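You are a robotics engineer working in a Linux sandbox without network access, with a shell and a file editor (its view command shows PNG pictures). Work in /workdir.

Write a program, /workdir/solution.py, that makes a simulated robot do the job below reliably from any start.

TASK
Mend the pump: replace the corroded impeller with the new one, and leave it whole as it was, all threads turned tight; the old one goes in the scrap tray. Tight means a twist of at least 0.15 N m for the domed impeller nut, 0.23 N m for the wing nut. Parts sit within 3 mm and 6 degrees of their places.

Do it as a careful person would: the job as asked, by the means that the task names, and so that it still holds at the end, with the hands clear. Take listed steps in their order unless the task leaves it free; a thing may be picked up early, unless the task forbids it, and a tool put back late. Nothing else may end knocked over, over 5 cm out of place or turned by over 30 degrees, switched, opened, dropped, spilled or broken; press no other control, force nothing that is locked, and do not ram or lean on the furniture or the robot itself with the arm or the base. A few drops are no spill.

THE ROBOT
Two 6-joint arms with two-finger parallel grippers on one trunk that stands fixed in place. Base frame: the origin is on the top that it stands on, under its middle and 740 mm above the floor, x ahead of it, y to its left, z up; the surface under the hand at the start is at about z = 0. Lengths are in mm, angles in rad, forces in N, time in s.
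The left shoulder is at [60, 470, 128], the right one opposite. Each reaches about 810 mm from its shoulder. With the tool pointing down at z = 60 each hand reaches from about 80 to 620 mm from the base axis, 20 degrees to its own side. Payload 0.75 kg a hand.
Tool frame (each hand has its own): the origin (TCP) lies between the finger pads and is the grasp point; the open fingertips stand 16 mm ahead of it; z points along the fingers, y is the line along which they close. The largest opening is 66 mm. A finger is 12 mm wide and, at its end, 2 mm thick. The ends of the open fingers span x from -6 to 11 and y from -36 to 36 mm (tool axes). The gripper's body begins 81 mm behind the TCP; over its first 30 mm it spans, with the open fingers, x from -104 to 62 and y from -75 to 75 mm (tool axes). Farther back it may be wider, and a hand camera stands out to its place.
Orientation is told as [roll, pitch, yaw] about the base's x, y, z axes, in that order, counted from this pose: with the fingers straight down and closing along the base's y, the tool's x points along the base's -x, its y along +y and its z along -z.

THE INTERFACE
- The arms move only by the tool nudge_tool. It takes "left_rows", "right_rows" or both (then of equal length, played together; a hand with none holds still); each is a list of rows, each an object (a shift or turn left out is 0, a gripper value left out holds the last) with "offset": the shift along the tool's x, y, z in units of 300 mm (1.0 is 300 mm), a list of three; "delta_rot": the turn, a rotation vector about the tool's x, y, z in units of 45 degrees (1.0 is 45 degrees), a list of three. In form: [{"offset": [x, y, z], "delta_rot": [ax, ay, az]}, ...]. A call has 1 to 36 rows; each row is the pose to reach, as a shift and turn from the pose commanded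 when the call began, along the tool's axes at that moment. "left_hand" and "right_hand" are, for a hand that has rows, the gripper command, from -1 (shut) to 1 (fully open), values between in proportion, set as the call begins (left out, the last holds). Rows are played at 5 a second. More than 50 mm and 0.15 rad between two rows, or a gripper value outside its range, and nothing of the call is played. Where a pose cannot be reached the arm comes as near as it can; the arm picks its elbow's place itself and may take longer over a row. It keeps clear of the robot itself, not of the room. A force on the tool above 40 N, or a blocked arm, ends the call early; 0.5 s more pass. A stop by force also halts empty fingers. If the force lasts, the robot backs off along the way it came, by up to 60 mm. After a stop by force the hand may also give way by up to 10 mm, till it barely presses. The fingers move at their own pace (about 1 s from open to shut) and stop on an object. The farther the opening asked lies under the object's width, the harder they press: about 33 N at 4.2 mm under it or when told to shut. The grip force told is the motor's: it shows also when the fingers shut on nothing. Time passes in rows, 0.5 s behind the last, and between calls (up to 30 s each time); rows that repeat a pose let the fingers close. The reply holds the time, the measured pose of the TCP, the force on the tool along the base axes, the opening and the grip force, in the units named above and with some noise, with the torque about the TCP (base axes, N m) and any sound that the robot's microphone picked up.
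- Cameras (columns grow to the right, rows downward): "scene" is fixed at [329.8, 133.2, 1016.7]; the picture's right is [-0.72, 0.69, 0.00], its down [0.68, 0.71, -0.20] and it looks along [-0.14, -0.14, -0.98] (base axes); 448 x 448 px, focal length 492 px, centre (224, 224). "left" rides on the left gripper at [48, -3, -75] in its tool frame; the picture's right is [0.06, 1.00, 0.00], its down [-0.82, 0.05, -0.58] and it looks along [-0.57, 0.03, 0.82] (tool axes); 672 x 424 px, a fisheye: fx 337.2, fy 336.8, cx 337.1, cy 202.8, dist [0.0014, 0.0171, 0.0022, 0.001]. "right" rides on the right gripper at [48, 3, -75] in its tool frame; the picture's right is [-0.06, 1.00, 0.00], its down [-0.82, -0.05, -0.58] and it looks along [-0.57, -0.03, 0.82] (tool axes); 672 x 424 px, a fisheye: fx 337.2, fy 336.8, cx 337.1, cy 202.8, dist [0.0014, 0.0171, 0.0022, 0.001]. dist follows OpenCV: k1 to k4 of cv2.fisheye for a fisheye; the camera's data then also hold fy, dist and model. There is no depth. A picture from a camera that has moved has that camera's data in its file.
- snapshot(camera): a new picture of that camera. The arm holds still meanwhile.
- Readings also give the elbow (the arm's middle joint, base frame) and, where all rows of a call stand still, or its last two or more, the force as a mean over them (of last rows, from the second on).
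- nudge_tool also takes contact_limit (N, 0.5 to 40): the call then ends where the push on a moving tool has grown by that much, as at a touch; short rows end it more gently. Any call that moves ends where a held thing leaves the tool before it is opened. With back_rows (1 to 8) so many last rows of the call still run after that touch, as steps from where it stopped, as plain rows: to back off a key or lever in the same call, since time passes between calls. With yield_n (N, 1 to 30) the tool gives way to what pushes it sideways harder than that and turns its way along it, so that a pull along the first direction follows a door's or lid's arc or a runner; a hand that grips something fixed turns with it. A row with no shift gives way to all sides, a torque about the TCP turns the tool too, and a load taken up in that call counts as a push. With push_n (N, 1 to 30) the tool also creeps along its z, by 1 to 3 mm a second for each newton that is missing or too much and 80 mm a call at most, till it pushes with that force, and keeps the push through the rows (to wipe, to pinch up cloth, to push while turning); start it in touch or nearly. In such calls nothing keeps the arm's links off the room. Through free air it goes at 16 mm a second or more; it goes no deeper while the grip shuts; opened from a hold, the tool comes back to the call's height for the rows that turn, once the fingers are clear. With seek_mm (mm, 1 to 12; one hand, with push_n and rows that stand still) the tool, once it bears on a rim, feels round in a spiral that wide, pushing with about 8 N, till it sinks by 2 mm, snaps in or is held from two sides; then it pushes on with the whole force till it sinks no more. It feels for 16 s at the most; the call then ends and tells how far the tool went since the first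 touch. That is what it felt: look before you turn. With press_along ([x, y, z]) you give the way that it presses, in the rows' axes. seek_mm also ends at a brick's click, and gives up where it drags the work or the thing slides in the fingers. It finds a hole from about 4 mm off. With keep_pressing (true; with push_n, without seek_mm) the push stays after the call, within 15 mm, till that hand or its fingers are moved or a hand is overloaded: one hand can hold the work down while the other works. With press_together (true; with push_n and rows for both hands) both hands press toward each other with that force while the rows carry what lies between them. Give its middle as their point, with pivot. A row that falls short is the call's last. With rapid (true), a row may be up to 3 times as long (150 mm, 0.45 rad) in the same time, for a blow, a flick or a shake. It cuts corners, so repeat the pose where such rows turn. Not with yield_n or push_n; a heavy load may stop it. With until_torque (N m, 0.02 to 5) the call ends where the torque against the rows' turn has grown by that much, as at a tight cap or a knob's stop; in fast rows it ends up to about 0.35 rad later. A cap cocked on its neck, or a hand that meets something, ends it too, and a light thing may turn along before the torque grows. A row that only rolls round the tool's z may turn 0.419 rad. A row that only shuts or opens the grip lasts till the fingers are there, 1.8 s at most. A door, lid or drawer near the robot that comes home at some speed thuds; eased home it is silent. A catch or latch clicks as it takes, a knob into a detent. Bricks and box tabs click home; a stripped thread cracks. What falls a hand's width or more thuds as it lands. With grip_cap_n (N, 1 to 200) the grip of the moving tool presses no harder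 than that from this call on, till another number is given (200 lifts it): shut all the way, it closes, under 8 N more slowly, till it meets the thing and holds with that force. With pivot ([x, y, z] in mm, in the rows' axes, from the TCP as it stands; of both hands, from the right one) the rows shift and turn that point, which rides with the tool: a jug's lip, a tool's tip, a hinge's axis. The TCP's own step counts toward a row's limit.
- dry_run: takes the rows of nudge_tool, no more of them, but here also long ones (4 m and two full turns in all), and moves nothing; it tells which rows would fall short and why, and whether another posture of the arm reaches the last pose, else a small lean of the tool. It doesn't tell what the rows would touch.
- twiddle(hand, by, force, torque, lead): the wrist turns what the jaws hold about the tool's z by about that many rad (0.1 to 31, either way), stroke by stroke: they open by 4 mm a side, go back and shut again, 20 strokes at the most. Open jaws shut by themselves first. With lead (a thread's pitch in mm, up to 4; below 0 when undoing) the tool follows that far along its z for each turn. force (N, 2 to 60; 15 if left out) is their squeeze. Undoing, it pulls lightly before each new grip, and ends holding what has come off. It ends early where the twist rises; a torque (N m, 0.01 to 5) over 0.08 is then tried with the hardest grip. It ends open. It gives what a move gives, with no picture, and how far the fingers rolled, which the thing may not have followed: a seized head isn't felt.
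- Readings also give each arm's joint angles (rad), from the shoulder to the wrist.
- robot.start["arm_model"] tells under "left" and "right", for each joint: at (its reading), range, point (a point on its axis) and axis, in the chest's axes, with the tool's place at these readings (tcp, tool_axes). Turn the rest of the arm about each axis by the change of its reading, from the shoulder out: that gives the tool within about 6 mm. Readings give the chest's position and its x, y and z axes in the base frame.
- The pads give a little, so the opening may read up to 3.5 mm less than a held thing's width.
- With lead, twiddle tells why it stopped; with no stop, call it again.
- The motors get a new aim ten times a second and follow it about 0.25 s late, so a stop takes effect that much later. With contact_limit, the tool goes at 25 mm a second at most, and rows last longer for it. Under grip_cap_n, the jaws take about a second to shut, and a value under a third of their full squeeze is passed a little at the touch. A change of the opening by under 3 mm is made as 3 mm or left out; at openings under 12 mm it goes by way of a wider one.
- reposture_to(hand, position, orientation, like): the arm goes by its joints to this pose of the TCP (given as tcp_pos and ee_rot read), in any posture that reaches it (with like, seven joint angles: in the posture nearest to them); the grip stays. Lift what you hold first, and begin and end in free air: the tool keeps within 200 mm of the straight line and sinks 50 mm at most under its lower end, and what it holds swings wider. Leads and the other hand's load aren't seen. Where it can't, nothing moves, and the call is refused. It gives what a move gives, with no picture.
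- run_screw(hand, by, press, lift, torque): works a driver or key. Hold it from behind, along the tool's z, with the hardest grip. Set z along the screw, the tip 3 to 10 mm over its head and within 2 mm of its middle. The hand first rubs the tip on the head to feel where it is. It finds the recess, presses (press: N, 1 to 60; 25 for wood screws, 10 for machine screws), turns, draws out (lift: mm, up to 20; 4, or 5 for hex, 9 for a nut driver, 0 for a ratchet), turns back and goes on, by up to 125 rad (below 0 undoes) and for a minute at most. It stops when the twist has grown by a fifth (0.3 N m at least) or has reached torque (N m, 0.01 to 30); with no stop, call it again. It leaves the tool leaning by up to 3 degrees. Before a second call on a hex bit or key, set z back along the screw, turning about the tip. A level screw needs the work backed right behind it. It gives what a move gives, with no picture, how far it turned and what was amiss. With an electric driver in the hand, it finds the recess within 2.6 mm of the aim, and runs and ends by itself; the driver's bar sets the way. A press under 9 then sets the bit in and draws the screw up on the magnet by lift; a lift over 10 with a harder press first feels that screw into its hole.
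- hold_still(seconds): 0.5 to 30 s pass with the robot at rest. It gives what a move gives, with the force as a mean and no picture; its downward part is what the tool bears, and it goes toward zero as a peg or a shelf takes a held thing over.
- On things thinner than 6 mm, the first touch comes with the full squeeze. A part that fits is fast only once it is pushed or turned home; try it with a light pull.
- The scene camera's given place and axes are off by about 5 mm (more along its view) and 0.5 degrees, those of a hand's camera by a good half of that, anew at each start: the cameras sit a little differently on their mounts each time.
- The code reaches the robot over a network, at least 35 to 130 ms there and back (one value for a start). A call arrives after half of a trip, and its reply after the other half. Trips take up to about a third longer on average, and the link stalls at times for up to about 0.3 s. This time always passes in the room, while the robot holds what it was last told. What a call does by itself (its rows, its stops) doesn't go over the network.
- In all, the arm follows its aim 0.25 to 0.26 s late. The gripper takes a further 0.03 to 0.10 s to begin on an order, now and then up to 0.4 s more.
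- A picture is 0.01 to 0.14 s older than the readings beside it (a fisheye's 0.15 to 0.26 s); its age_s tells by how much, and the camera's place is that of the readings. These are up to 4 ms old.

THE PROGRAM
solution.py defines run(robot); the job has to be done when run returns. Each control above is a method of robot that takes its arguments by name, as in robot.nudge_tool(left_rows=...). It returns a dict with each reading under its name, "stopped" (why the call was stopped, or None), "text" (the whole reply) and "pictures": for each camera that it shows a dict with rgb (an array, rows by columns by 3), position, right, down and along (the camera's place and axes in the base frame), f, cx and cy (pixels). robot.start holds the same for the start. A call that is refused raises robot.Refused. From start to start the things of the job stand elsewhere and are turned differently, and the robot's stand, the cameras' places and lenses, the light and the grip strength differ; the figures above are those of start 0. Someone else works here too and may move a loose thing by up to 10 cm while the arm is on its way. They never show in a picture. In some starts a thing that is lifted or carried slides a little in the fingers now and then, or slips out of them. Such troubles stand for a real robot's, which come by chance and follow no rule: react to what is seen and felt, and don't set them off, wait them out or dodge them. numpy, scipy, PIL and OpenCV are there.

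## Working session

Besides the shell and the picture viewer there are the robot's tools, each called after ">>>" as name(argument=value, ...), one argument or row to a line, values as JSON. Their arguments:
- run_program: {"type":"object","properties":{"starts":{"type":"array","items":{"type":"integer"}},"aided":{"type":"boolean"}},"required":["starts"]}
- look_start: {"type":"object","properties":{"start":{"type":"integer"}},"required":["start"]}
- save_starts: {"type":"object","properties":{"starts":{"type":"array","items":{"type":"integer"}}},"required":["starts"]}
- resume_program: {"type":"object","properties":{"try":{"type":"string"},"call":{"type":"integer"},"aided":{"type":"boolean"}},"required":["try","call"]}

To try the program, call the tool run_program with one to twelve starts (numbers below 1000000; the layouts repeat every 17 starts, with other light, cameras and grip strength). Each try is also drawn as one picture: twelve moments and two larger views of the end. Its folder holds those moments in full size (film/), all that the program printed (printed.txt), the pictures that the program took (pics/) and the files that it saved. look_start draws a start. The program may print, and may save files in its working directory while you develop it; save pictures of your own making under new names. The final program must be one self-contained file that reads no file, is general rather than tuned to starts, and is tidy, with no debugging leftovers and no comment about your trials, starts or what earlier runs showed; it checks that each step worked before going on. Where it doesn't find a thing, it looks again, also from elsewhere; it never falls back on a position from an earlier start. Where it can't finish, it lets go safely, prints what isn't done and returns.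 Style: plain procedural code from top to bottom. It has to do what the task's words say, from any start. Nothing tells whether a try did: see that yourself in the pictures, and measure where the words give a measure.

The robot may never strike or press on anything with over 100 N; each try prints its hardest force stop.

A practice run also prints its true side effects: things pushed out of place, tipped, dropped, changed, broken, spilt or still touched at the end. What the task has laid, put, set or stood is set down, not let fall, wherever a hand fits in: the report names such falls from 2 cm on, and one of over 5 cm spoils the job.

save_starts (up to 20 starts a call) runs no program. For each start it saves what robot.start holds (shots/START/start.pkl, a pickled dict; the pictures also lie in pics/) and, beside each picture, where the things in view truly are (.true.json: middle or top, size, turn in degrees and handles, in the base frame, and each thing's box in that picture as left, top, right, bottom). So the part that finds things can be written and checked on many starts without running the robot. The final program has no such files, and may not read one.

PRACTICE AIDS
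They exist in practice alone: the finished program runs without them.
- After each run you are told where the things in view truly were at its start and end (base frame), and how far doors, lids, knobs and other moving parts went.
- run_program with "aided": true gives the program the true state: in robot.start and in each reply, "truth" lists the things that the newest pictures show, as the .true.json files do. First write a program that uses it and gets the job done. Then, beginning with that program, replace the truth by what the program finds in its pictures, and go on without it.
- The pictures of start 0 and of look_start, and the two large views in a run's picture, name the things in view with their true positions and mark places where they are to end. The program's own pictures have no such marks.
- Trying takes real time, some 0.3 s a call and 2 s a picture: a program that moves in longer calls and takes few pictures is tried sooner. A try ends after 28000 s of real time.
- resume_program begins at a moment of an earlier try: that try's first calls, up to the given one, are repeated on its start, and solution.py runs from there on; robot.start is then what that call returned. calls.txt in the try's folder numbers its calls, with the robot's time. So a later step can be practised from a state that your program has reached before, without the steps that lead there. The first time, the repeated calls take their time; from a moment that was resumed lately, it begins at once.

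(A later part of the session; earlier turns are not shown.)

```bash
cd /workdir/dev; sed -n 1,420p main.py
```

```text
KEYED_BORE = shape([KEYWAY, BORE], middle=(0, 0, 20))
TRAY = shape([loop(corners(-75, 75, -65, 65), z, 18) for z in (0, 32)] + [loop(corners(-72, 72, -62, 62), z, 18) for z in (4, 32)],
             [prism(corners(*c), 0, 32) for c in ((-75, 75, -65, -62), (-75, 75, 62, 65), (-75, -72, -65, 65), (72, 75, -65, 65))]
             + [prism(corners(-75, 75, -65, 65), -3, 4)], middle=(0, 0, 16))
MARK = np.array([(x, y, 29.8) for x in (-1, 0, 1) for y in (-40, -37, -34)])
PITCH = 1.25
THREAD = 12 * PI
STUD_TOP = 138.0
PAD = 13.5


def bulk(*posts):
    """Points on the flanks and tops of upright posts (x, y, radius, height), to keep clear of."""
    rings = []
    for x, y, r, top in posts:
        rings += [((x, y), r, z) for z in np.linspace(0, top, int(top / 15) + 2)] + [((x, y), s, top) for s in np.arange(r, 0, -12)]
    return np.vstack([arc(c, r, z, int(r / 1.6) + 4)[:, :3] for c, r, z in rings])


def grid(x0, x1, y0, y1, step=10):
    x, y = np.mgrid[x0:x1:step, y0:y1:step]
    return np.dstack([x, y, 0 * x]).astype(float)


MOTOR_BULK = np.vstack([bulk((0, 0, 46, 97), (0, -48, 21, 73), *[(*c, 7, 12) for c in BOLTS]), lozenge(96)[::3, :3], lozenge(85)[::3, :3],
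                        grid(-66, 67, -61, 62, 11).reshape(-1, 3) + [0, 0, 6]]
                       + [line((x, 0, 96), (x, 0, STUD_TOP + 3), 8)[:, :3] for x in (-STUD - 4, 0, STUD + 4)])


def grasp(pinch, ahead=0.0, yaw=0.0, tilt=0.0, deep=0.0):
    """The tool's pose in the frame of a part that it pinches so high above its foot, so far ahead along the tool's x and so much deeper than its pads."""
    return frame([0, 0, pinch], rot([0, 0, yaw]) @ DOWN @ rot([0, tilt, 0])) @ frame([-ahead, 0, deep - PAD])


def holds(pinch, ahead, width, yaws, tilts, cost=0.0, deep=0.0):
    return [SimpleNamespace(T=grasp(pinch, ahead, yaw, tilt, deep), width=width, leeway=2.5, cost=cost + abs(tilt)) for yaw in yaws for tilt in tilts]


def list_things():
    """What is known of each thing: `rests` are the ways it can lie, `tips` the leans from which it rocks upright,
    `period` is the turn after which it looks alike and `faint` the least score of a good fit."""
    def thing(name, seat=None, mounted=True, rests=(frame(),), tips=(0.2,), faint=0.45, **kind):
        return SimpleNamespace(name=name, seat=seat, mounted=mounted, rests=rests, tips=tips, faint=faint,
                               T=None, hand=None, held=None, lost=False, left=0.0, turn=0.0, **kind)
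    any_way, along, across, rolls = np.arange(24) * PI / 12, (0, PI), (-PI / 2, PI / 2), (0, -0.2, 0.2, -0.38, 0.38)
    slight, steep, all_round = (0, -0.2, 0.2, -0.36, 0.36), (-0.5, 0.5, -0.65, 0.65, -0.76, 0.76, -0.89), np.arange(-21, 21) * 0.15
    wing = dict(shape=WING_NUT, colour='brass', area=330, bulk=bulk((0, 0, 17, 22)), room=42, period=PI, threaded=True, pinch=5.5, width=15.7, opening=42,
                holds=holds(5.5, 0, 15.7, along, [0]) + holds(7, 3, 15.7, along, all_round, 3)
                + holds(16, 3, 33, np.add.outer(across, rolls).ravel(), all_round, 5, 2.6) + holds(15, 3, 33, across, all_round, 7, -1),
                rests=[frame(R=rot([a, 0, 0]) @ rot([0, 0, b])) for a, b in [(0, 0)] + [(PI / 2, b) for b in rolls] + [(2.1, 0), (PI, 0)]], tips=(0.15, 0.3, 0.45))
    impeller = dict(shape=IMPELLER, area=2200, bulk=bulk((0, 0, 28, 10), (0, 0, 11, 20)), room=48, period=PI / 3, threaded=False, pinch=17.0, opening=42,
                    holds=holds(17, 3, 22.3, any_way, slight + steep) + holds(5, 3, 55, any_way[::2], PI + np.array(slight + steep), 3),
                    rests=[frame(), frame(R=DOWN)])
    S.wings = [thing('wing nut', (x, 0, 127), **wing) for x, _ in STUDS]
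    S.casing = thing('casing', (0, 0, 96), shape=CASING, colour='blue', area=8000, room=82, period=PI, threaded=False,
                     bulk=bulk((0, 0, 44, 29), (0, 0, 18, 57), (0, 55, 12, 25), *[(*c, 12, 31) for c in STUDS]), pinch=37.5, opening=55,
                     holds=holds(37.5, 2.5, 35.3, across, slight[:3]) + holds(37.5, 2.5, 35.3, along, slight[:3], 0.5) + holds(44, 3, 35.3, any_way[::2], slight + steep, 3))
    S.dome = thing('domed nut', (0, 0, 127), shape=DOMED_NUT, colour='steel', area=380, bulk=bulk((0, 0, 10, 19)), room=42, period=0.1,
                   threaded=True, pinch=6.3, width=18.6, opening=35, faint=0.38, tips=(0.15, 0.3, 0.45),
                   holds=holds(6.3, 0, 18.6, any_way, [0]) + holds(7.5, 3, 18.6, any_way[::2], all_round, 3, 1.0),
                   rests=[frame(R=rot([a, 0, 0])) for a in (0, PI / 2, PI)])
    S.old = thing('corroded impeller', (0, 0, 107), colour='green', faint=0.33, **impeller)
    S.new = thing('new impeller', (0, 0, 107), False, colour='brass', faint=0.4, tips=(0.3, 0.7, 1.0, 1.15, 1.27), **impeller)
    S.tray = thing('scrap tray', None, False, shape=TRAY, colour='red', area=17000, room=110, period=PI,
                   bulk=np.vstack([TRAY.edges[:, :3], bulk((0, 0, 50, 4))]))
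    S.things = [*S.wings, S.casing, S.dome, S.old, S.new, S.tray]
    S.clutter, S.wood, S.main = np.zeros((0, 3)), {}, None


def load(hand):
    return next((part for part in S.things if part.hand == hand), None)


def seat(part, above=0.0):
    return pump_pose() @ frame(np.add(part.seat, [0, 0, above]))


def off_axis(p):
    return norm(p[:2] - pump_pose()[:2, 3])


def where(part):
    """A thing's pose: in a hand, on the pump (a nut has `left` radians to go to its seat) or where it was last seen."""
    if part.hand:
        return tool(part.hand) @ part.held
    return swung(seat(part, np.clip(part.left, 0, THREAD) * PITCH / (2 * PI)), part.turn) if part.mounted else part.T


def pump_shape():
    """The pump as it now stands."""
    pieces = [(MOTOR, frame())]
    if S.casing.mounted:
        pieces += [(CASING, frame(S.casing.seat))] + [(WING_HUB, inv(pump_pose()) @ where(nut)) for nut in S.wings if nut.mounted]
    else:
        pieces += [(FLANGE, frame())] + [(SHAFT, frame())] * (not S.old.mounted and not S.new.mounted)
    return joined(*pieces)


# ---------------------------------------------------------------- seeing

def look_up(pic, image, P):
    """The image's values where the picture shows the points P, and which of them it shows."""
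    C = apply(inv(pic.pose), P)
    uv = project(pic, C)
    shown = in_picture(pic, uv) & (C[:, 2] > 0) & ~hidden(C, np.zeros(3), pic.blocks)
    u, v = np.where(shown[:, None], uv, 0).round().astype(int).T
    return image[v, u], shown


def tints(pic):
    """Red over green, green over blue, and brightness, as logarithms."""
    if pic.tints is None:
        red, green, blue = cv2.split(np.log(cv2.GaussianBlur(pic.rgb.astype(np.float32), (0, 0), 1.2) + 6))
        pic.tints = np.dstack([red - green, green - blue, green])
    return pic.tints


def learn_wood(pics):
    """The bench's tint in each camera, from which all colours are counted."""
    for camera in {pic.hand for pic in pics}:
        samples = [look_up(pic, tints(pic), grid(40, 280, -380, 380).reshape(-1, 3)) for pic in pics if pic.hand == camera]
        S.wood[camera] = np.median(np.vstack([values[shown] for values, shown in samples]), 0)


def coloured(pic, colour):
    red, yellow, light = cv2.split(tints(pic) - S.wood[pic.hand])
    masks = {'blue': red + yellow < -0.6, 'red': (red > 0.1) & (red - yellow > 0.3), 'brass': (yellow > 0.22) & (red < 0.35) | (pic.rgb[..., 0] > 250),
             'green': (red < -0.16) & (yellow > -0.2), 'grey': (red + yellow < -0.14) & (red + yellow > -0.6)}
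    masks['steel'] = masks['grey'] & (light > -0.55)
    return (masks[colour] if colour in masks else ~np.any([*masks.values(), light < -1.4], 0)).astype(np.uint8)


def blobs(pic, colour, area, z):
    """Where patches of this colour and of about this area lie, if they are at the height z."""
    mask = coloured(pic, colour)
    v, u = np.mgrid[0:mask.shape[0]:4, 0:mask.shape[1]:4]
    ground = apply(inv(pic.pose), on_level(pic, np.c_[u.ravel(), v.ravel()] + 1.5, 0))
    mask = mask * cv2.resize(np.uint8(~hidden(ground, np.zeros(3), pic.blocks).reshape(u.shape)), mask.shape[::-1], interpolation=cv2.INTER_NEAREST)
    _, _, stats, middles = cv2.connectedComponentsWithStats(cv2.morphologyEx(mask, cv2.MORPH_CLOSE, np.ones((3, 3))))
    P = on_level(pic, middles, z)
    size = stats[:, 4] * (norm(P - pic.pose[:3, 3], axis=1) / pic.f[0]) ** 2 / area
    return P[(size > 0.3) & (size < 2.2) & (stats[:, 4] > 40) & (np.abs(P[:, 0] - 150) < 400) & (np.abs(P[:, 1]) < 560)]


def fit_near(pic, thing, poses, reach, spread, tries=4):
    """The best fit of a shape near any of these poses, with its own pose in the base frame."""
    fit = search(pic, [inv(pic.pose) @ T for T in poses], thing, reach, spread, tries)
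    fit.pose = pic.pose @ fit.T
    return fit


def middle(thing):
    return apply(where(thing), thing.shape.middle)


def settled(T, thing):
    """The pose T, tipped about the thing's middle into the way that it lies on a flat top, unless it leans on something."""
    if thing is S.dome and abs(T[2, 2]) < 0.98:
        T = T @ upright([0, 0, 0], np.arctan2(-T[2, 0], T[2, 1]))
    ups = [a * rest[2, :3] for rest in thing.rests for a in ([1, 1, 1], [-1, -1, 1])]
    tip = np.cross(max(ups, key=lambda up: up @ T[2, :3]), T[2, :3])
    return T @ twist(np.r_[0, 0, 0, tip], thing.shape.middle) if norm(tip) < 0.12 or in_the_open(thing, T) else T


def in_the_open(thing, T):
    """Whether a thing at T has nothing near it to lean on."""
    return not S.main or cKDTree(obstacles(thing)[:, :2]).query(apply(T, thing.bulk)[:, :2])[0].min() > 8


def lying_at(thing, p, step):
    """All ways in which a thing can lie with its middle at the point p."""
    poses = [swung(rest, a) for rest in thing.rests for a in np.arange(0, thing.period if abs(rest[2, 2]) > 0.9 else 2 * PI, step)]
    return [frame(p - apply(T, thing.shape.middle)) @ T for T in poses]


def see_pump(pic, hints=()):
    """Fit the pump in a hand's picture and learn from it how that arm and the pump stand to each other."""
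    own, blocks = 14 * HANDS.index(pic.hand), pic.blocks
    S.P[own:own + 8, own:own + 8] += 6e-4 ** 2 * np.eye(8)
    thing, slack = pump_shape(), np.array([0.5, 0.5, 0.4, 0.003, 0.003, 0.003])
    expect = lambda x: inv(camera_pose(pic, x)) @ pump_pose(x)
    T, H = foresee(expect, thing.middle)
    spread = H @ S.P @ H.T + np.diag(np.square(2 * slack))
    doubt = np.sqrt(np.diag(spread))
    reach = int(np.clip(3 * doubt[:3].max() * pic.f[0] / norm(apply(T, thing.middle)), 12, 70))
    draws = S.dice.multivariate_normal(np.zeros(6), spread, int(np.clip(2000 * doubt[3:].max() - 20, 0, 90)))
    fit = search(pic, [T, *hints] + [T @ twist(x, thing.middle) for x in draws], thing, reach, spread, 2 + len(draws) // 10)
    miss = untwist(inv(T) @ fit.T, thing.middle)
    if fit.score < 0.45 + 0.001 * len(draws) or fit.count < 60 or miss @ np.linalg.solve(spread, miss) > 40:
        return False
    learn(expect, fit, thing.middle, slack)
    place_camera(pic)
    pic.blocks = blocks
    return True


def marked_side(pics, T):
    """The casing's pose T or its half turn, whichever has the yellow mark in the right place."""
    yellow = []
    poses = T, T @ upright([0, 0, 0], PI)
    for pose in poses:
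        samples = [look_up(pic, tints(pic)[..., 1], apply(pose, MARK)) for pic in pics]
        yellow.append(max([values[shown].mean() for values, shown in samples if shown.any()], default=-0.1))
    return poses[np.argmax(yellow)]


def keyed_side(pic, T):
    """Of the six poses in which the impeller's vanes look alike, the one that puts the keyway where the picture has it."""
    poses = [T @ upright([0, 0, 0], k * PI / 3) for k in range(6 if lean(T) < 0.7 else 1)]
    scores = [refine(pic, inv(pic.pose) @ pose, KEYED_BORE, [0.2] * 3 + [0.005] * 3, (1, 1)).score for pose in poses]
    return poses[np.argmax(scores)] if max(scores) > scores[0] + 0.1 else T


def fit_pump_at(pic, p):
    """The best fit of the pump near the point p, with the camera's own place and tilt still in doubt."""
    thing, spread = pump_shape(), [15, 15, 15, 0.1, 0.1, 0.1]
    fit = fit_near(pic, thing, [upright([*p[:2], 0], a) for a in np.arange(0, PI, 0.2)], 30, spread)
    for size in (1, 0.6, 0.4):
        draws = S.dice.normal(0, size, (40, 6)) * [0, 0, 18, 0.07, 0.07, 0.05]
        poses = [fit.pose @ upright([0, 0, 0], k * PI) @ twist(x, thing.middle) for k, x in enumerate(draws)]
        fit = max(fit, fit_near(pic, thing, poses, 16, spread, 5), key=lambda f: f.merit)
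    return fit


def find_pump(pics):
    """Find the pump in the hands' pictures; whether both hands have seen it."""
    fits = sorted(((fit_pump_at(pic, p), pic) for pic in pics for p in blobs(pic, 'blue', 10000, 105)), key=lambda f: -f[0].merit)
    if not fits or fits[0][0].score < 0.48:
        return False
    S.x[28:31] = *apply(fits[0][0].pose, [0, 0, 110])[:2], heading(fits[0][0].pose)
    seen = [pic for fit, pic in fits if see_pump(pic, [fit.T @ upright([0, 0, 0], PI * round((heading(fit.pose) - S.x[30]) / PI))])]
    for pic in pics:
        place_camera(pic)
    S.x[30] = heading(marked_side(seen, seat(S.casing)))
    return {pic.hand for pic in seen} == set(HANDS)


def shows(pic, colour, P):
    """The share of the points P that have this colour, of those that the picture shows; and those that have not."""
    has, shown = look_up(pic, coloured(pic, colour), P)
    return (has[shown].sum() + 1) / (shown.sum() + 1), P[shown & (has == 0)]


def contrast(pic, thing, T):
    """How much more of the thing's colour the picture has inside its outline at T than in a ring round it."""
    centre = apply(T, thing.shape.middle)
    spokes = apply(T, thing.shape.edges[::3, :3]) - centre
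    ring = arc(O, 1.25 * norm(spokes, axis=1).max(), 0, 30)[:, :3] @ np.linalg.svd([centre - pic.pose[:3, 3]])[2][::-1]
    return shows(pic, thing.colour, centre + 0.7 * spokes)[0] - shows(pic, thing.colour, centre + ring)[0]


def without_others(pic, thing):
    """The picture with the other known things of this colour blocked out."""
    view = SimpleNamespace(**vars(pic))
    for other in S.things:
        if other is not thing and other.colour == thing.colour and not other.lost and not other.hand and where(other) is not None:
            fit = fit_near(pic, other.shape, [where(other)], 15, [4, 4, 3, 0.02, 0.02, 0.1], 1)
            T, margin = (fit.T, 1.0) if fit.score > other.faint and fit.count > 90 else (inv(pic.pose) @ where(other), 4.0)
            view.blocks = view.blocks + [solid(apply(T, other.shape.edges[::3, :3]), margin)]
    return view


def fit_loose(pic, thing, poses, reach, shift, any_lean):
    """Fit a loose thing near these poses, leaving out what the pump hides; with `any_lean`, however it may lean on its neighbours."""
    view = SimpleNamespace(**vars(pic))
    if off_axis(poses[0][:3, 3]) > 12:
        view.blocks = pic.blocks + moved_solids(inv(pic.pose) @ pump_pose(), pump_shape().solids)
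    fit = fit_near(view, thing.shape, poses, reach, [shift, shift, 3, 0.025, 0.025, 0.1], 3 + 2 * len(thing.rests))
    for size in (0.25, 0.5, 0.25, 0.12) if any_lean and not in_the_open(thing, fit.pose) else ():
        draws = S.dice.normal(0, 1, (max(80, len(poses)), 6)) * [2, 2, 4, size, size, size]
        poses = [poses[k % len(poses)] @ twist(x, thing.shape.middle) for k, x in enumerate(draws)]
        other = fit_near(view, thing.shape, poses, reach, [5, 5, 5, 0.2, 0.2, 0.2], 10)
        fit = other if other.merit > fit.merit + 2 else fit
        poses = [fit.pose]
    fit.score += min(0.3 * (contrast(view, thing, fit.pose) - 0.6), 0.08)
    fit.merit = (fit.score - 0.25) * fit.count
    return fit


def find(thing, pics, ruled_out=(), near=None, within=np.inf):
    """Find a thing on the bench or on top of the pump by its colour and outline, so far at most from the point `near`."""
    barred = cKDTree(np.vstack([S.clutter[S.clutter[:, 2] > 90], S.robot_bulk[S.robot_bulk[:, 2] < 40]])[:, :2])
    best, most = None, -np.inf
    for pic in pics:
        pic = without_others(pic, thing)
        for top in (0,) if thing.T is None else (0, 100, 112, 126):
            for p in blobs(pic, thing.colour, thing.area, top + thing.shape.middle[2]):
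                away = 0 if near is None else norm(p[:2] - near[:2])
                possible = off_axis(p) < 70 if top else off_axis(p) > thing.room and barred.query(p[:2])[0] > 9
                if possible and away < within and sum(norm(p - q) < 20 for q in ruled_out) < 2:
                    fit = fit_loose(pic, thing, lying_at(thing, p, 0.22), int(0.3 * thing.room), 8, False)
                    if fit.score > thing.faint - 0.08 and fit.count > 40 and fit.merit - 0.05 * away > most:
                        best, most = fit, fit.merit - 0.05 * away
    if best:
        thing.T = settled(best.pose, thing)
    return best is not None


def see_loose(pic, thing, wide=False):
    """Fit a thing near where it is thought to lie; with `wide`, whichever way it lies."""
    pic = without_others(pic, thing)
    fit = fit_loose(pic, thing, [thing.T], 24, 4, False)
    if wide:
        other = fit_loose(pic, thing, lying_at(thing, middle(thing), 0.18), 40, 4, True)
        fit = other if other.merit > fit.merit + 5 or fit.score < thing.faint else fit
    if fit.score < thing.faint or fit.count < 50:
        return False
    thing.T = settled(keyed_side(pic, fit.pose) if thing is S.new else fit.pose, thing)
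    if wide and thing is S.casing:
        thing.T = marked_side([pic], thing.T)
    return True


def look(hand):
    """A picture from a hand, which also shows anew how its load sits in the fingers."""
    pic, part = snapshot(hand), load(hand)
    if part:
        slides = [twist(np.array([0, 0, dz, 0, a, 0]), np.array([3, 0, PAD])) for dz in (0, 4, 10) for a in (-0.3, -0.12, 0, 0.12, 0.3)]
        fits = [fit_near(pic, part.shape, [pic.tool @ part.held], 12, [2, 2, 2, 0.02, 0.02, 0.06], 2),
                fit_near(pic, part.shape, [pic.tool @ slide @ part.held for slide in slides], 30, [4, 4, 4, 0.1, 0.1, 0.1], 5)]
        for fit in sorted(fits, key=lambda f: -f.merit - 8 * (f is fits[0])):
            held = inv(pic.tool) @ fit.pose
            if fit.score > part.faint and abs(held[1, 2]) < 0.1 and abs(apply(held, [0, 0, part.pinch])[1]) < 2.5:
                part.held = inv(pic.tool) @ keyed_side(pic, fit.pose) if part is S.new else held
                break
        pic.blocks += moved_solids(inv(pic.mount) @ part.held, part.shape.solids)
    return pic


# ---------------------------------------------------------------- room to move

def shoulder(hand):
    return apply(S.chest, S.arms[hand].points[1])


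def bearing(hand, p):
    d = p[:2] - shoulder(hand)[:2]
    return np.arctan2(d[1], d[0])


def posture(hand, T):
    """How much of the arm's length a pose of the tool takes, and how far it bends the wrist."""
    arm = S.arms[hand]
    upper, fore = norm(arm.points[2] - arm.points[1]), norm(arm.points[4] - arm.points[2])
    d = apply(T @ inv(arm.tool), arm.points[4]) - shoulder(hand)
    slope = np.arcsin(d[2] / norm(d)) - np.arccos(np.clip((fore ** 2 + d @ d - upper ** 2) / (2 * fore * norm(d)), -1, 1))
    return norm(d) / (upper + fore), np.arccos(np.r_[d[:2] / norm(d[:2]) * np.cos(slope), np.sin(slope)] @ T[:3, 2])


def robot_bulk():
    """The trunk's foot and leaning mast, and the feet of the arms."""
    mast = [arc((-15 - 0.322 * (z - 137), 0), 22, z, 12)[:, :3] for z in range(137, 480, 15)]
    feet = [(*shoulder(hand)[:2], r, top) for hand in HANDS for r, top in ((105, 30), (60, 170))]
    return np.vstack([bulk((0, 0, 45, 110), (-5, 0, 30, 140), *feet), *mast])


def map_bench(pics):
    """Note what else stands on the bench: where no picture shows it bare. The wider a thing's foot, the taller it is taken to be."""
    cells = grid(-300, 560, -520, 521)
    taken = np.ones(cells.shape[:2], bool)
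    for pic in pics:
        bare, shown = look_up(pic, cv2.erode(coloured(pic, 'bare'), np.ones((5, 5))), cells.reshape(-1, 3))
        taken &= ~(shown & (bare > 0)).reshape(taken.shape)
    S.clutter = np.zeros((0, 3))
    taken &= cKDTree(obstacles()[:, :2]).query(cells[..., :2])[0] > 22
    taken = cv2.morphologyEx(cv2.morphologyEx(np.uint8(taken), cv2.MORPH_OPEN, np.ones((3, 3))), cv2.MORPH_CLOSE, np.ones((7, 7)))
    cells[..., 2] = np.minimum(15 + 19 * cv2.distanceTransform(taken, cv2.DIST_L2, 3), 270)
    S.clutter = cells[taken > 0]


def obstacles(*leave_out, pump=True):
    placed = [apply(where(thing), thing.bulk) for thing in S.things
              if thing not in leave_out and not thing.hand and not thing.lost and (pump or not thing.mounted)]
    return np.vstack([S.robot_bulk, S.clutter, *placed] + ([apply(pump_pose(), MOTOR_BULK)] if pump else []))


def hand_boxes(opening, between):
    """The hand as boxes (x, y either way and z, each from and to); the fingers leave a gap of `between`."""
    side, inner = opening / 2, max(between / 2, 0)
    return np.array([[-4.5, 10.3, inner, side + 6, 8, 16.3], [-8.5, 12.5, inner, side + 10.5, -3, 8], [-17, 18, inner, side + 20, -28, -3],
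                     [-24, 21, 0, side + 31, -78, -28], [-30, 32, 0, 76, -100, -78],
                     [-118, -30, 0, 28, -140, -88], [32, 64, 0, 10, -100, -70], [-35, 35, 0, 35, -230, -100]])


def distances(T, opening, points, between=0.0):
    """How far the nearer points are from the hand at the pose T."""
    x0, x1, y0, y1, z0, z1 = hand_boxes(opening, between).T[..., None]
    x, y, z = apply(inv(T), points[norm(points[:, :2] - T[:2, 3], axis=1) < 220]).T
    return np.sqrt((x - np.clip(x, x0, x1)) ** 2 + (abs(y) - np.clip(abs(y), y0, y1)) ** 2 + (z - np.clip(z, z0, z1)) ** 2).min(0)


def clearance(T, opening, points, between=0.0):
    """The room round the hand at the pose T, with the bench counted in, which the fingertips may all but touch."""
    x0, x1, _, y1, _, z1 = np.vstack([hand_boxes(opening, 0)[3:], [-1.3, 8.5, 0, opening / 2, 0, 16.3]]).T
    lowest = T[2, 3] + np.minimum(x0 * T[2, 0], x1 * T[2, 0]) - y1 * abs(T[2, 1]) + z1 * T[2, 2]
    return min(distances(T, opening, points, between).min(initial=30), lowest[:-1].min(), 30 * (lowest[-1] > 0.5))


def tall_clutter():
    """The cells of clutter that may belong to something tall."""
    tall = S.clutter[S.clutter[:, 2] > 90, :2]
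    return S.clutter[cKDTree(tall).query(S.clutter[:, :2])[0] < 60] if len(tall) else S.clutter[:0]


def level(part=None):
    """The height at which the TCP passes over the pump with this part."""
    return (168 if S.casing.mounted else 160) + PAD + (part.pinch if part else 5)


def upward_wrist(T):
    """Whether the fingers point down, more or less, and close about level."""
    return T[2, 2] < -0.37 and abs(T[2, 1]) < 0.4


def unease(hand, T, opening, points, walls):
    """How badly a pose suits a hand that comes down and in along its fingers; infinite where it cannot be taken."""
    if not upward_wrist(T):
        return np.inf
    out = backed(T, 50)
    high = at_height(out, max(level(), out[2, 3])) if T[2, 2] < -0.9 else raised(out, 35)
```

```bash
cd /workdir/dev; sed -n 420,830p main.py
```

```text
    high = at_height(out, max(level(), out[2, 3])) if T[2, 2] < -0.9 else raised(out, 35)
    reach, bend = np.array([posture(hand, pose) for pose in (T, high)]).T
    wound = abs(wrap(heading(T) - bearing(hand, T[:3, 3])))
    if reach.max() > 0.975 or wound > 2.75 or bend.max() > 2.12 or bend.min() < 0.3:
        return np.inf
    room = min(clearance(pose, opening, points, opening - 26) for pose in (T, backed(T, 12), backed(T, 25), out, raised(out, 45)))
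    crowding = np.count_nonzero(distances(T, opening, walls * [1, 1, 0] + [0, 0, T[2, 3] + 95]) < 15)
    strain = 20 * max(reach.max() - 0.88, 0) + 3 * max(0.7 - bend.min(), 0) + 0.1 * wound + 4 * (1 + T[2, 2]) + 5 * abs(T[2, 1])
    return np.inf if room < 2 else 0.003 * (30 - room) ** 2 + 12 / room + 0.05 * crowding + strain


def home(hand):
    return downward(shoulder(hand) * [1, 0.85, 0] + [250, 0, 320])


def within_reach(hand, T):
    start = home(hand)
    q = solve_arm(hand, start, S.arms[hand].at)
    return q is not None and route(hand, T, 60, start, q) is not None


def clear_way(hand, path, points):
    """Whether the hand and its load keep clear of the points along a path."""
    part, tree = load(hand), cKDTree(points)
    poses = [true_pose(hand, q, S.x)[0] for q in path]
    return all(clearance(T, 66, points) > 5 and (not part or tree.query(apply(T @ part.held, part.bulk))[0].min() > 10) for T in poses)


def round_pump(part, inner, outer):
    """Stops for a load between a pose over the pump and one beside it. It crosses the pump's edge between the studs
    and on the side away from the trunk, where the bench is open, and goes round from there."""
    pump = pump_pose() @ upright([0, 0, 0], PI * (inv(pump_pose())[1, 3] > 0))
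    p, q = ((inv(pump) @ T @ part.held)[:2, 3] for T in (inner, outer))
    first, last = np.clip(np.arctan2(*(p + 0.1 * q)), -0.7, 0.7), np.arctan2(*q)
    angles = np.linspace(first, last, int(np.ceil(abs(last - first) / 0.8 - 0.06)), endpoint=False)
    return [frame(pump[:3, :2] @ ((85 + 0.7 * part.room) * np.array([np.sin(a), np.cos(a)]) - p)) @ inner for a in angles]


def ways(hand, start, goal):
    """Ways up, across and down to the goal, each as the stops before it; the lower and safer ones come first."""
    part = load(hand)
    top = level(part)
    lifted = lambda T, z: at_height(T, max(T[2, 3], z))
    inner, outer = sorted((start, goal), key=lambda T: off_axis(T[:3, 3]))
    if part and off_axis(inner[:3, 3]) < 75 < off_axis(outer[:3, 3]):
        for z in (max(top - 90, outer[2, 3]), top):
            stops = [lifted(inner, top)] + [at_height(T, z if k else top) for k, T in enumerate(round_pump(part, inner, outer))] + [lifted(outer, z)]
            yield stops if inner is start else stops[::-1]
    low = [(z, 0) for z in (top - 105, top - 70) if max(start[2, 3], goal[2, 3]) < z + 25]
    for z, outward in low + [(top, 0), (top, 40), (top + 35, 0), (top + 35, 80), (top + 70, 0)]:
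        up, over = lifted(start, z), lifted(goal, z)
        yield [up] + [frame((up[:3, 3] + over[:3, 3]) / 2 + [outward, 0, 0], up[:3, :3])] * bool(outward) + [over]


def way_to(hand, goal):
    """A path to the goal that keeps clear of everything; None if there is none."""
    start = tool(hand)
    miss = gap(start, goal)
    if (norm(miss[:2]) < 20 or norm(miss[:3]) < 45) and norm(miss[3:]) < 0.2:
        path = route(hand, goal, 15)
        return path and path + path[-1:] * (len(path) > 1)
    points = obstacles() if S.main else S.robot_bulk
    for stops in ways(hand, start, goal):
        path, at = [S.arms[hand].q], start
        for stop in stops + [goal]:
            leg = route(hand, stop, 35, at, path[-1])
            if leg is None or stop is not stops[0] and stop is not goal and not clear_way(hand, leg[:-1], points):
                break
            path, at = path + (leg + leg[-1:]) * bool(norm(gap(at, stop)) > 1e-6), stop
        else:
            return path[1:]
    return None


def travel(hand, goal, opening=None):
    """Go to the goal by a clear way; the other hand makes way first."""
    other = HANDS[1 - HANDS.index(hand)]
    if S.main and norm(tool(other)[:3, 3] - home(other)[:3, 3]) > 40 and norm(goal[:3, 3] - home(hand)[:3, 3]) > 1:
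        travel(other, home(other))
    path = way_to(hand, goal)
    if not path:
        raise Mishap(f'the {hand} hand finds no clear way to {goal[:3, 3].round()}')
    play(hand, path + path[-1:], opening=None if load(hand) else opening)


def free_spot(part, hands):
    """A piece of bare bench near the pump and away from the edges, in reach of these hands, with room for the part and the gripper.
    The best places are kept for the casing and the domed nut while these have still to come off."""
    points = obstacles(part)
    for first in (S.casing, S.dome) if S.old.mounted else ():
        if first is part:
            break
        if first.mounted:
            points = np.vstack([points, bulk((*free_spot(first, [S.main])[:2], first.room - 20, 30))])
    ground = ConvexHull(np.vstack([S.robot_bulk[S.robot_bulk[:, 2] < 1], apply(pump_pose(), MOTOR_BULK), apply(S.tray.T, S.tray.bulk)])[:, :2])
    cells = grid(-100, 450, -450, 451).reshape(-1, 3)
    overhang = (cells[:, :2] @ ground.equations[:, :2].T + ground.equations[:, 2]).max(1) + 0.6 * part.room
    spare = cKDTree(points[:, :2]).query(cells[:, :2])[0] - part.room
    head_room = cKDTree(np.vstack([points[points[:, 2] > 80], tall_clutter()])[:, :2]).query(cells[:, :2])[0]
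    reach = np.array([norm(cells[:, :2] - shoulder(hand)[:2], axis=1) for hand in hands])
    cost = (norm(cells - pump_pose()[:3, 3], axis=1) / 100 + np.maximum(20 - spare, 0) / 20 + np.maximum(130 - head_room, 0) / 15
            + np.maximum(reach.max(0) - 450, 0) / 30 + np.maximum(220 - reach.min(0), 0) / 30
            + np.maximum(overhang, 0) / 60 + np.maximum(60 - cells[:, 0], 0) / 30)
    cost[(spare < 0) | (head_room < 88) | (reach.max(0) > 525) | (overhang > 100)] = np.inf
    if not np.isfinite(cost).any():
        raise Failed(f'there is no room to set the {part.name} down')
    return cells[cost.argmin()]


# ---------------------------------------------------------------- looking for things

def look_round(hand, p, z, back=0.0):
    """Pictures four ways round from above the point p, as far as the hand can get there."""
    yaws = bearing(hand, np.array(p)) + np.array([-0.75, -0.25, 0.25, 0.75]) * PI
    if wrap(heading(tool(hand)) - bearing(hand, tool(hand)[:3, 3])) > 0:
        yaws = yaws[::-1]
    for yaw in yaws:
        T = downward([*p[:2], z], yaw) @ frame([back, 0, 0])
        if way_to(hand, T):
            travel(hand, T, 66)
            yield look(hand)


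def views(p):
    """Pictures of the bench round the point p from ever more places."""
    hands = sorted(HANDS, key=lambda hand: norm(shoulder(hand)[:2] - p[:2]))
    yield from look_round(hands[0], p, 225, 30)
    for hand in hands:
        yield from look_round(hand, shoulder(hand) * [1, 0.5, 0] + [90, 0, 0], 320)
    yield snapshot('scene')


def inspect(part):
    """Look at a part from close by, to see exactly how it lies."""
    points, walls, p = obstacles(part), tall_clutter(), middle(part)
    screen = moved_solids(pump_pose(), pump_shape().solids) if off_axis(p) > 12 else []
    options = []
    for away, tilt in ((58, 0), (58, 0.5), (58, -0.5), (110, 0), (110, 0.5), (110, -0.5), (170, 0)):
        for hand in HANDS:
            for yaw in np.arange(12) * PI / 6:
                T = backed(downward(p, yaw) @ frame(R=rot([0, tilt, 0])), away)
                cost = unease(hand, T, part.opening, points, walls) + posture(hand, T)[0] + away / 25 + S.dice.random()
                cost += abs(tilt) + 0.3 * abs(wrap(yaw - heading(tool(hand))))
                if np.isfinite(cost):
                    options.append((cost + 20 * hidden(apply(part.T, part.bulk), (T @ S.arms[hand].mount)[:3, 3], screen).mean(), hand, T))
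    for _, hand, T in sorted(options, key=lambda option: option[0])[:12]:
        if within_reach(hand, T) and way_to(hand, T):
            travel(hand, T, part.opening)
            return see_loose(look(hand), part, wide=True)
    return False


def back_on_pump(pic, part):
    """Whether a part that was let go has come to rest on its stud or shaft."""
    heights = (0, 7.7) if part.threaded else (0,)
    turns = np.arange(0, part.period, 0.15) if part.threaded else (0,)
    fit = fit_near(pic, part.shape, [swung(seat(part, z), a) for z in heights for a in turns], 8, [1, 1, 3, 0.02, 0.02, 0.1])
    off = apply(inv(seat(part)) @ fit.pose, [0, 0, 0])
    if fit.score < part.faint + 0.03 or norm(off[:2]) > 2.5 or off[2] > heights[-1] + 6:
        return False
    part.mounted, part.left = True, max(off[2], 0) * 2 * PI / PITCH * part.threaded
    part.turn = (heading(fit.pose) - heading(seat(part))) * part.threaded
    return True


def seen_seated(part, hand):
    """Look whether a part that the hand has let go sits on its seat, and again from higher up if in doubt."""
    if back_on_pump(look(hand), part):
        return True
    move(hand, raised(tool(hand), 20), 10)
    pic = look(hand)
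    see_pump(pic)
    return back_on_pump(pic, part)


def hunt(thing):
    """Find a thing that is not where it was thought to be."""
    thing.lost, ruled_out = True, []
    p = pump_pose()[:3, 3] if thing.T is None else middle(thing)
    near_seat = thing.seat is not None and norm(seat(thing)[:2, 3] - p[:2]) < 15
    for count, pic in enumerate(views(p)):
        if pic.hand and near_seat and see_pump(pic) and back_on_pump(pic, thing):
            break
        if find(thing, [pic], ruled_out, p, 200 if count < 4 else np.inf):
            ruled_out.append(middle(thing))
            if thing is S.tray or inspect(thing):
                break
    else:
        raise Failed(f'the {thing.name} is nowhere to be seen')
    thing.lost = False


def survey():
    """Calibrate the cameras, find the pump, the tray and the new impeller, and map the bench."""
    S.robot_bulk = robot_bulk()
    for hand in HANDS:
        travel(hand, home(hand))
    pics = [snapshot('scene')]
    for place in ([90, 0, 0], [190, 0, 0]):
        for hand in HANDS:
            for pic in look_round(hand, shoulder(hand) * [1, 0.5, 0] + place, 320):
                S.calibrated[hand] = S.calibrated[hand] or calibrate_mount(pic)
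                place_camera(pic)
                pics.append(pic)
            travel(hand, home(hand))
        learn_wood(pics)
        if all(S.calibrated.values()) and find_pump(pics[1:]):
            break
    else:
        raise Failed('the pump was not found')
    S.main = min(HANDS, key=lambda hand: norm(shoulder(hand) - pump_pose()[:3, 3]))
    for thing in (S.tray, S.new):
        thing.lost = not find(thing, pics)
    map_bench(pics)
    if S.tray.lost:
        hunt(S.tray)
    if S.new.lost or not inspect(S.new):
        hunt(S.new)


# ---------------------------------------------------------------- picking and placing

def over_seat(part, T):
    return norm(T[:2, 3] - seat(part)[:2, 3]) < 5


def underside(part, T):
    return apply(T, part.bulk if part is S.casing else part.shape.edges[:, :3])[:, 2].min()


def surroundings(part, T):
    """What the hand has to keep clear of when the part is at T."""
    points = obstacles(part, pump=not over_seat(part, T))
    return points[points[:, 2] > underside(part, T) + 2]


def askew(part, held):
    """Whether a part sits in the fingers so that it cannot be fitted: too steeply, or a nut off the wrist's axis."""
    if part.threaded:
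        return held[2, 2] > -np.cos(0.08) or abs(held[0, 3]) > 2.9 or held[2, 3] > PAD + part.pinch + 7
    return held[2, 2] > -np.cos(0.45)


def spread_for(part, width):
    return min(66, max(part.opening, width + 14))


def targets(part, held, spot):
    """Poses for a part that sits so in the fingers, each with its cost. With no spot, they are on its seat.
    On a spot, upright is best, then a lean from which it rocks upright, then any other way that it can lie."""
    yaws = np.arange(12) * PI / 6
    if spot is None:
        return [] if askew(part, held) else [(0, swung(seat(part), yaw)) for yaw in (yaws if part.threaded else [0])]
    out = []
    for rest in part.rests:
        for tip in {0.0} | {side * tip for tip in (part.tips if rest is part.rests[0] else part.tips[:2]) for side in (-1, 1)}:
            T = rest @ frame(R=rot(tip * held[1, :3]))
            T[:3, 3] -= [*apply(T, part.shape.middle)[:2], underside(part, T)]
            if upward_wrist(T @ inv(held)):
                out += [(25 * (1 - rest[2, 2]) + 8 * abs(tip), upright(spot, yaw) @ T) for yaw in yaws]
    return sorted(out, key=lambda target: target[0])


def best_target(part, hand, held, width, spot, turned_from, limit=np.inf):
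    """Of the part's targets, the one that suits the hand best, with its cost; None if none costs less than the limit."""
    points, walls, best = surroundings(part, seat(part) if spot is None else frame(spot)), tall_clutter(), None
    for cost, T in targets(part, held, spot):
        pose = T @ inv(held)
        if cost < limit:
            cost += unease(hand, pose, spread_for(part, width), points, walls) + 0.1 * abs(wrap(heading(pose) - turned_from))
            if cost < limit and within_reach(hand, pose) and within_reach(hand, backed(pose, 55)):
                limit, best = cost, T
    return best, limit


def rough_holds(part, T):
    """Holds that take a nut by its middle however it lies, only to get it into the open."""
    out = []
    for yaw in np.arange(24) * PI / 12:
        P = apply(upright([0, 0, 0], -yaw) @ T, part.shape.edges[:, :3])
        centre = upright([0, 0, 0], yaw) @ frame([P[:, 0].mean(), (P[:, 1].min() + P[:, 1].max()) / 2, P[:, 2].min()])
        out += [SimpleNamespace(T=inv(T) @ centre @ grasp(7.5, 3, 0, tilt), width=np.ptp(P[:, 1]), leeway=30, cost=10 + S.dice.random())
                for tilt in np.arange(-5, 7) * 0.15]
    return out


def plan(part, hand, spot, rough=False):
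    """The hold that best suits the part both where it is and at its target, with its cost; None if there is none."""
    source, walls = where(part), tall_clutter()
    if abs(underside(part, source)) < 4:
        source = raised(source, -underside(part, source))
    points = surroundings(part, source)
    ways = [(unease(hand, source @ hold.T, spread_for(part, hold.width), points, walls) + hold.cost, hold)
            for hold in (rough_holds(part, source) if rough else part.holds) if spot is not None or not askew(part, inv(hold.T))]
    best, least = None, np.inf
    for cost, hold in sorted(ways, key=lambda way: way[0]):
        pose = source @ hold.T
        if cost < least:
            target, more = best_target(part, hand, inv(hold.T), hold.width, spot, heading(pose), least - cost)
            if target is not None and within_reach(hand, pose) and within_reach(hand, backed(pose, 55)):
                best, least = hold, cost + more
    return best, least


def target_now(part, spot):
    """The best target for the part as it is now held."""
    return best_target(part, part.hand, part.held, S.now[part.hand + '_width'], spot, heading(tool(part.hand)))[0]


def shut_on(hand, width, under=2.5, over=2.5):
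    found = relax(hand, 5, opening=0)[hand + '_width']
    if not max(width - under, 6) < found < width + over:
        raise Mishap(f'the fingers closed to {found} mm instead of {width}')


def take_over(part, hand, T):
    """Note that the hand now carries the part, which stands at T."""
    part.hand, part.held, part.mounted, part.lost = hand, inv(tool(hand)) @ T, False, False
    weigh_anew(hand, part)
    look(hand)


def weigh_anew(hand, part):
    """A load changes how far the arm droops and sags."""
    change = 0.008 if part is S.casing else 0.003
    S.arms[hand].doubt[1:5, 0, 0] += change ** 2
    own = 14 * HANDS.index(hand) + 6
    S.P[own:own + 2, own:own + 2] += (change / 4) ** 2 * np.eye(2)


def take(part, hand, hold):
    """Pick a part up or pull it off the pump."""
    for away in (34 if part.mounted else 50, 16):
        T = where(part)
        travel(hand, backed(T @ hold.T, away), spread_for(part, hold.width))
        pic = look(hand)
        if part.mounted:
            see_pump(pic)
        elif not see_loose(pic, part, wide=part.threaded and away > 16):
            part.lost = True
            raise Mishap(f'the {part.name} is not where it was')
        turned = gap(T, where(part))[3:]
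        if norm(turned) > 0.5 or part.threaded and norm(turned[:2]) > 0.12:
            raise Mishap(f'the {part.name} lies otherwise than it seemed')
    T = where(part)
    move(hand, T @ hold.T, 6)
    trim(hand, T @ hold.T, 1.0)
    part.lost = not part.mounted
    shut_on(hand, hold.width, hold.leeway)
    take_over(part, hand, T)
    start = tool(hand)
    if over_seat(part, T):
        move(hand, raised(start, 50 if part is S.casing else 36), 4, free=False)
    else:
        move(hand, raised(backed(start, 40), 5), 12)
    if tool(hand)[2, 3] < start[2, 3] + (38 if part is S.casing else 20):
        raise Mishap('it does not come away')


def urge(hand, start, step):
    """Send the hand up or down by a step, and farther while it neither moves nor feels a force; whether it has moved."""
    z = tool(hand)[2, 3]
    for share in (1, 1.6, 2.2):
        force = move(hand, at_height(start, z + share * step), 2.5, free=False)[hand + '_wrist_force'][2]
        if (tool(hand)[2, 3] - z) / step > 0.33:
            return True
        if force * np.sign(step) < -6.5:
            break
    return False


def press(hand, step):
    """Lower the hand in short steps, so that it never presses hard, until it goes no farther."""
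    start = tool(hand)
    for _ in range(14):
        if not urge(hand, start, -step):
            return


def release(part):
    """Let go of a part that stands on something, and draw back."""
    hand = part.hand
    relax(hand, 2)
    part.T, part.hand = settled(where(part), part), None
    relax(hand, 4, opening=spread_for(part, S.now[hand + '_width']))
    weigh_anew(hand, part)
    move(hand, backed(tool(hand), 32), 10)


def hover(part, T, above):
    held = part.held
    travel(part.hand, raised(T, above) @ inv(held))
    pic = look(part.hand)
    if norm(gap(held, part.held)[3:]) > 0.3:
        raise Mishap(f'the {part.name} has slid in the fingers')
    return pic


def set_down(part, T):
    """Stand the held part at T, by touch, and see that it stands there."""
    hand = part.hand
    hover(part, T, 14)
    move(hand, raised(T, 4) @ inv(part.held), 6)
    press(hand, 4.5)
    if abs(where(part)[2, 3] - T[2, 3]) > 6:
        raise Mishap('it does not come to stand')
    release(part)
    if not see_loose(look(hand), part, wide=T[2, 2] < 0.995):
        hunt(part)
```

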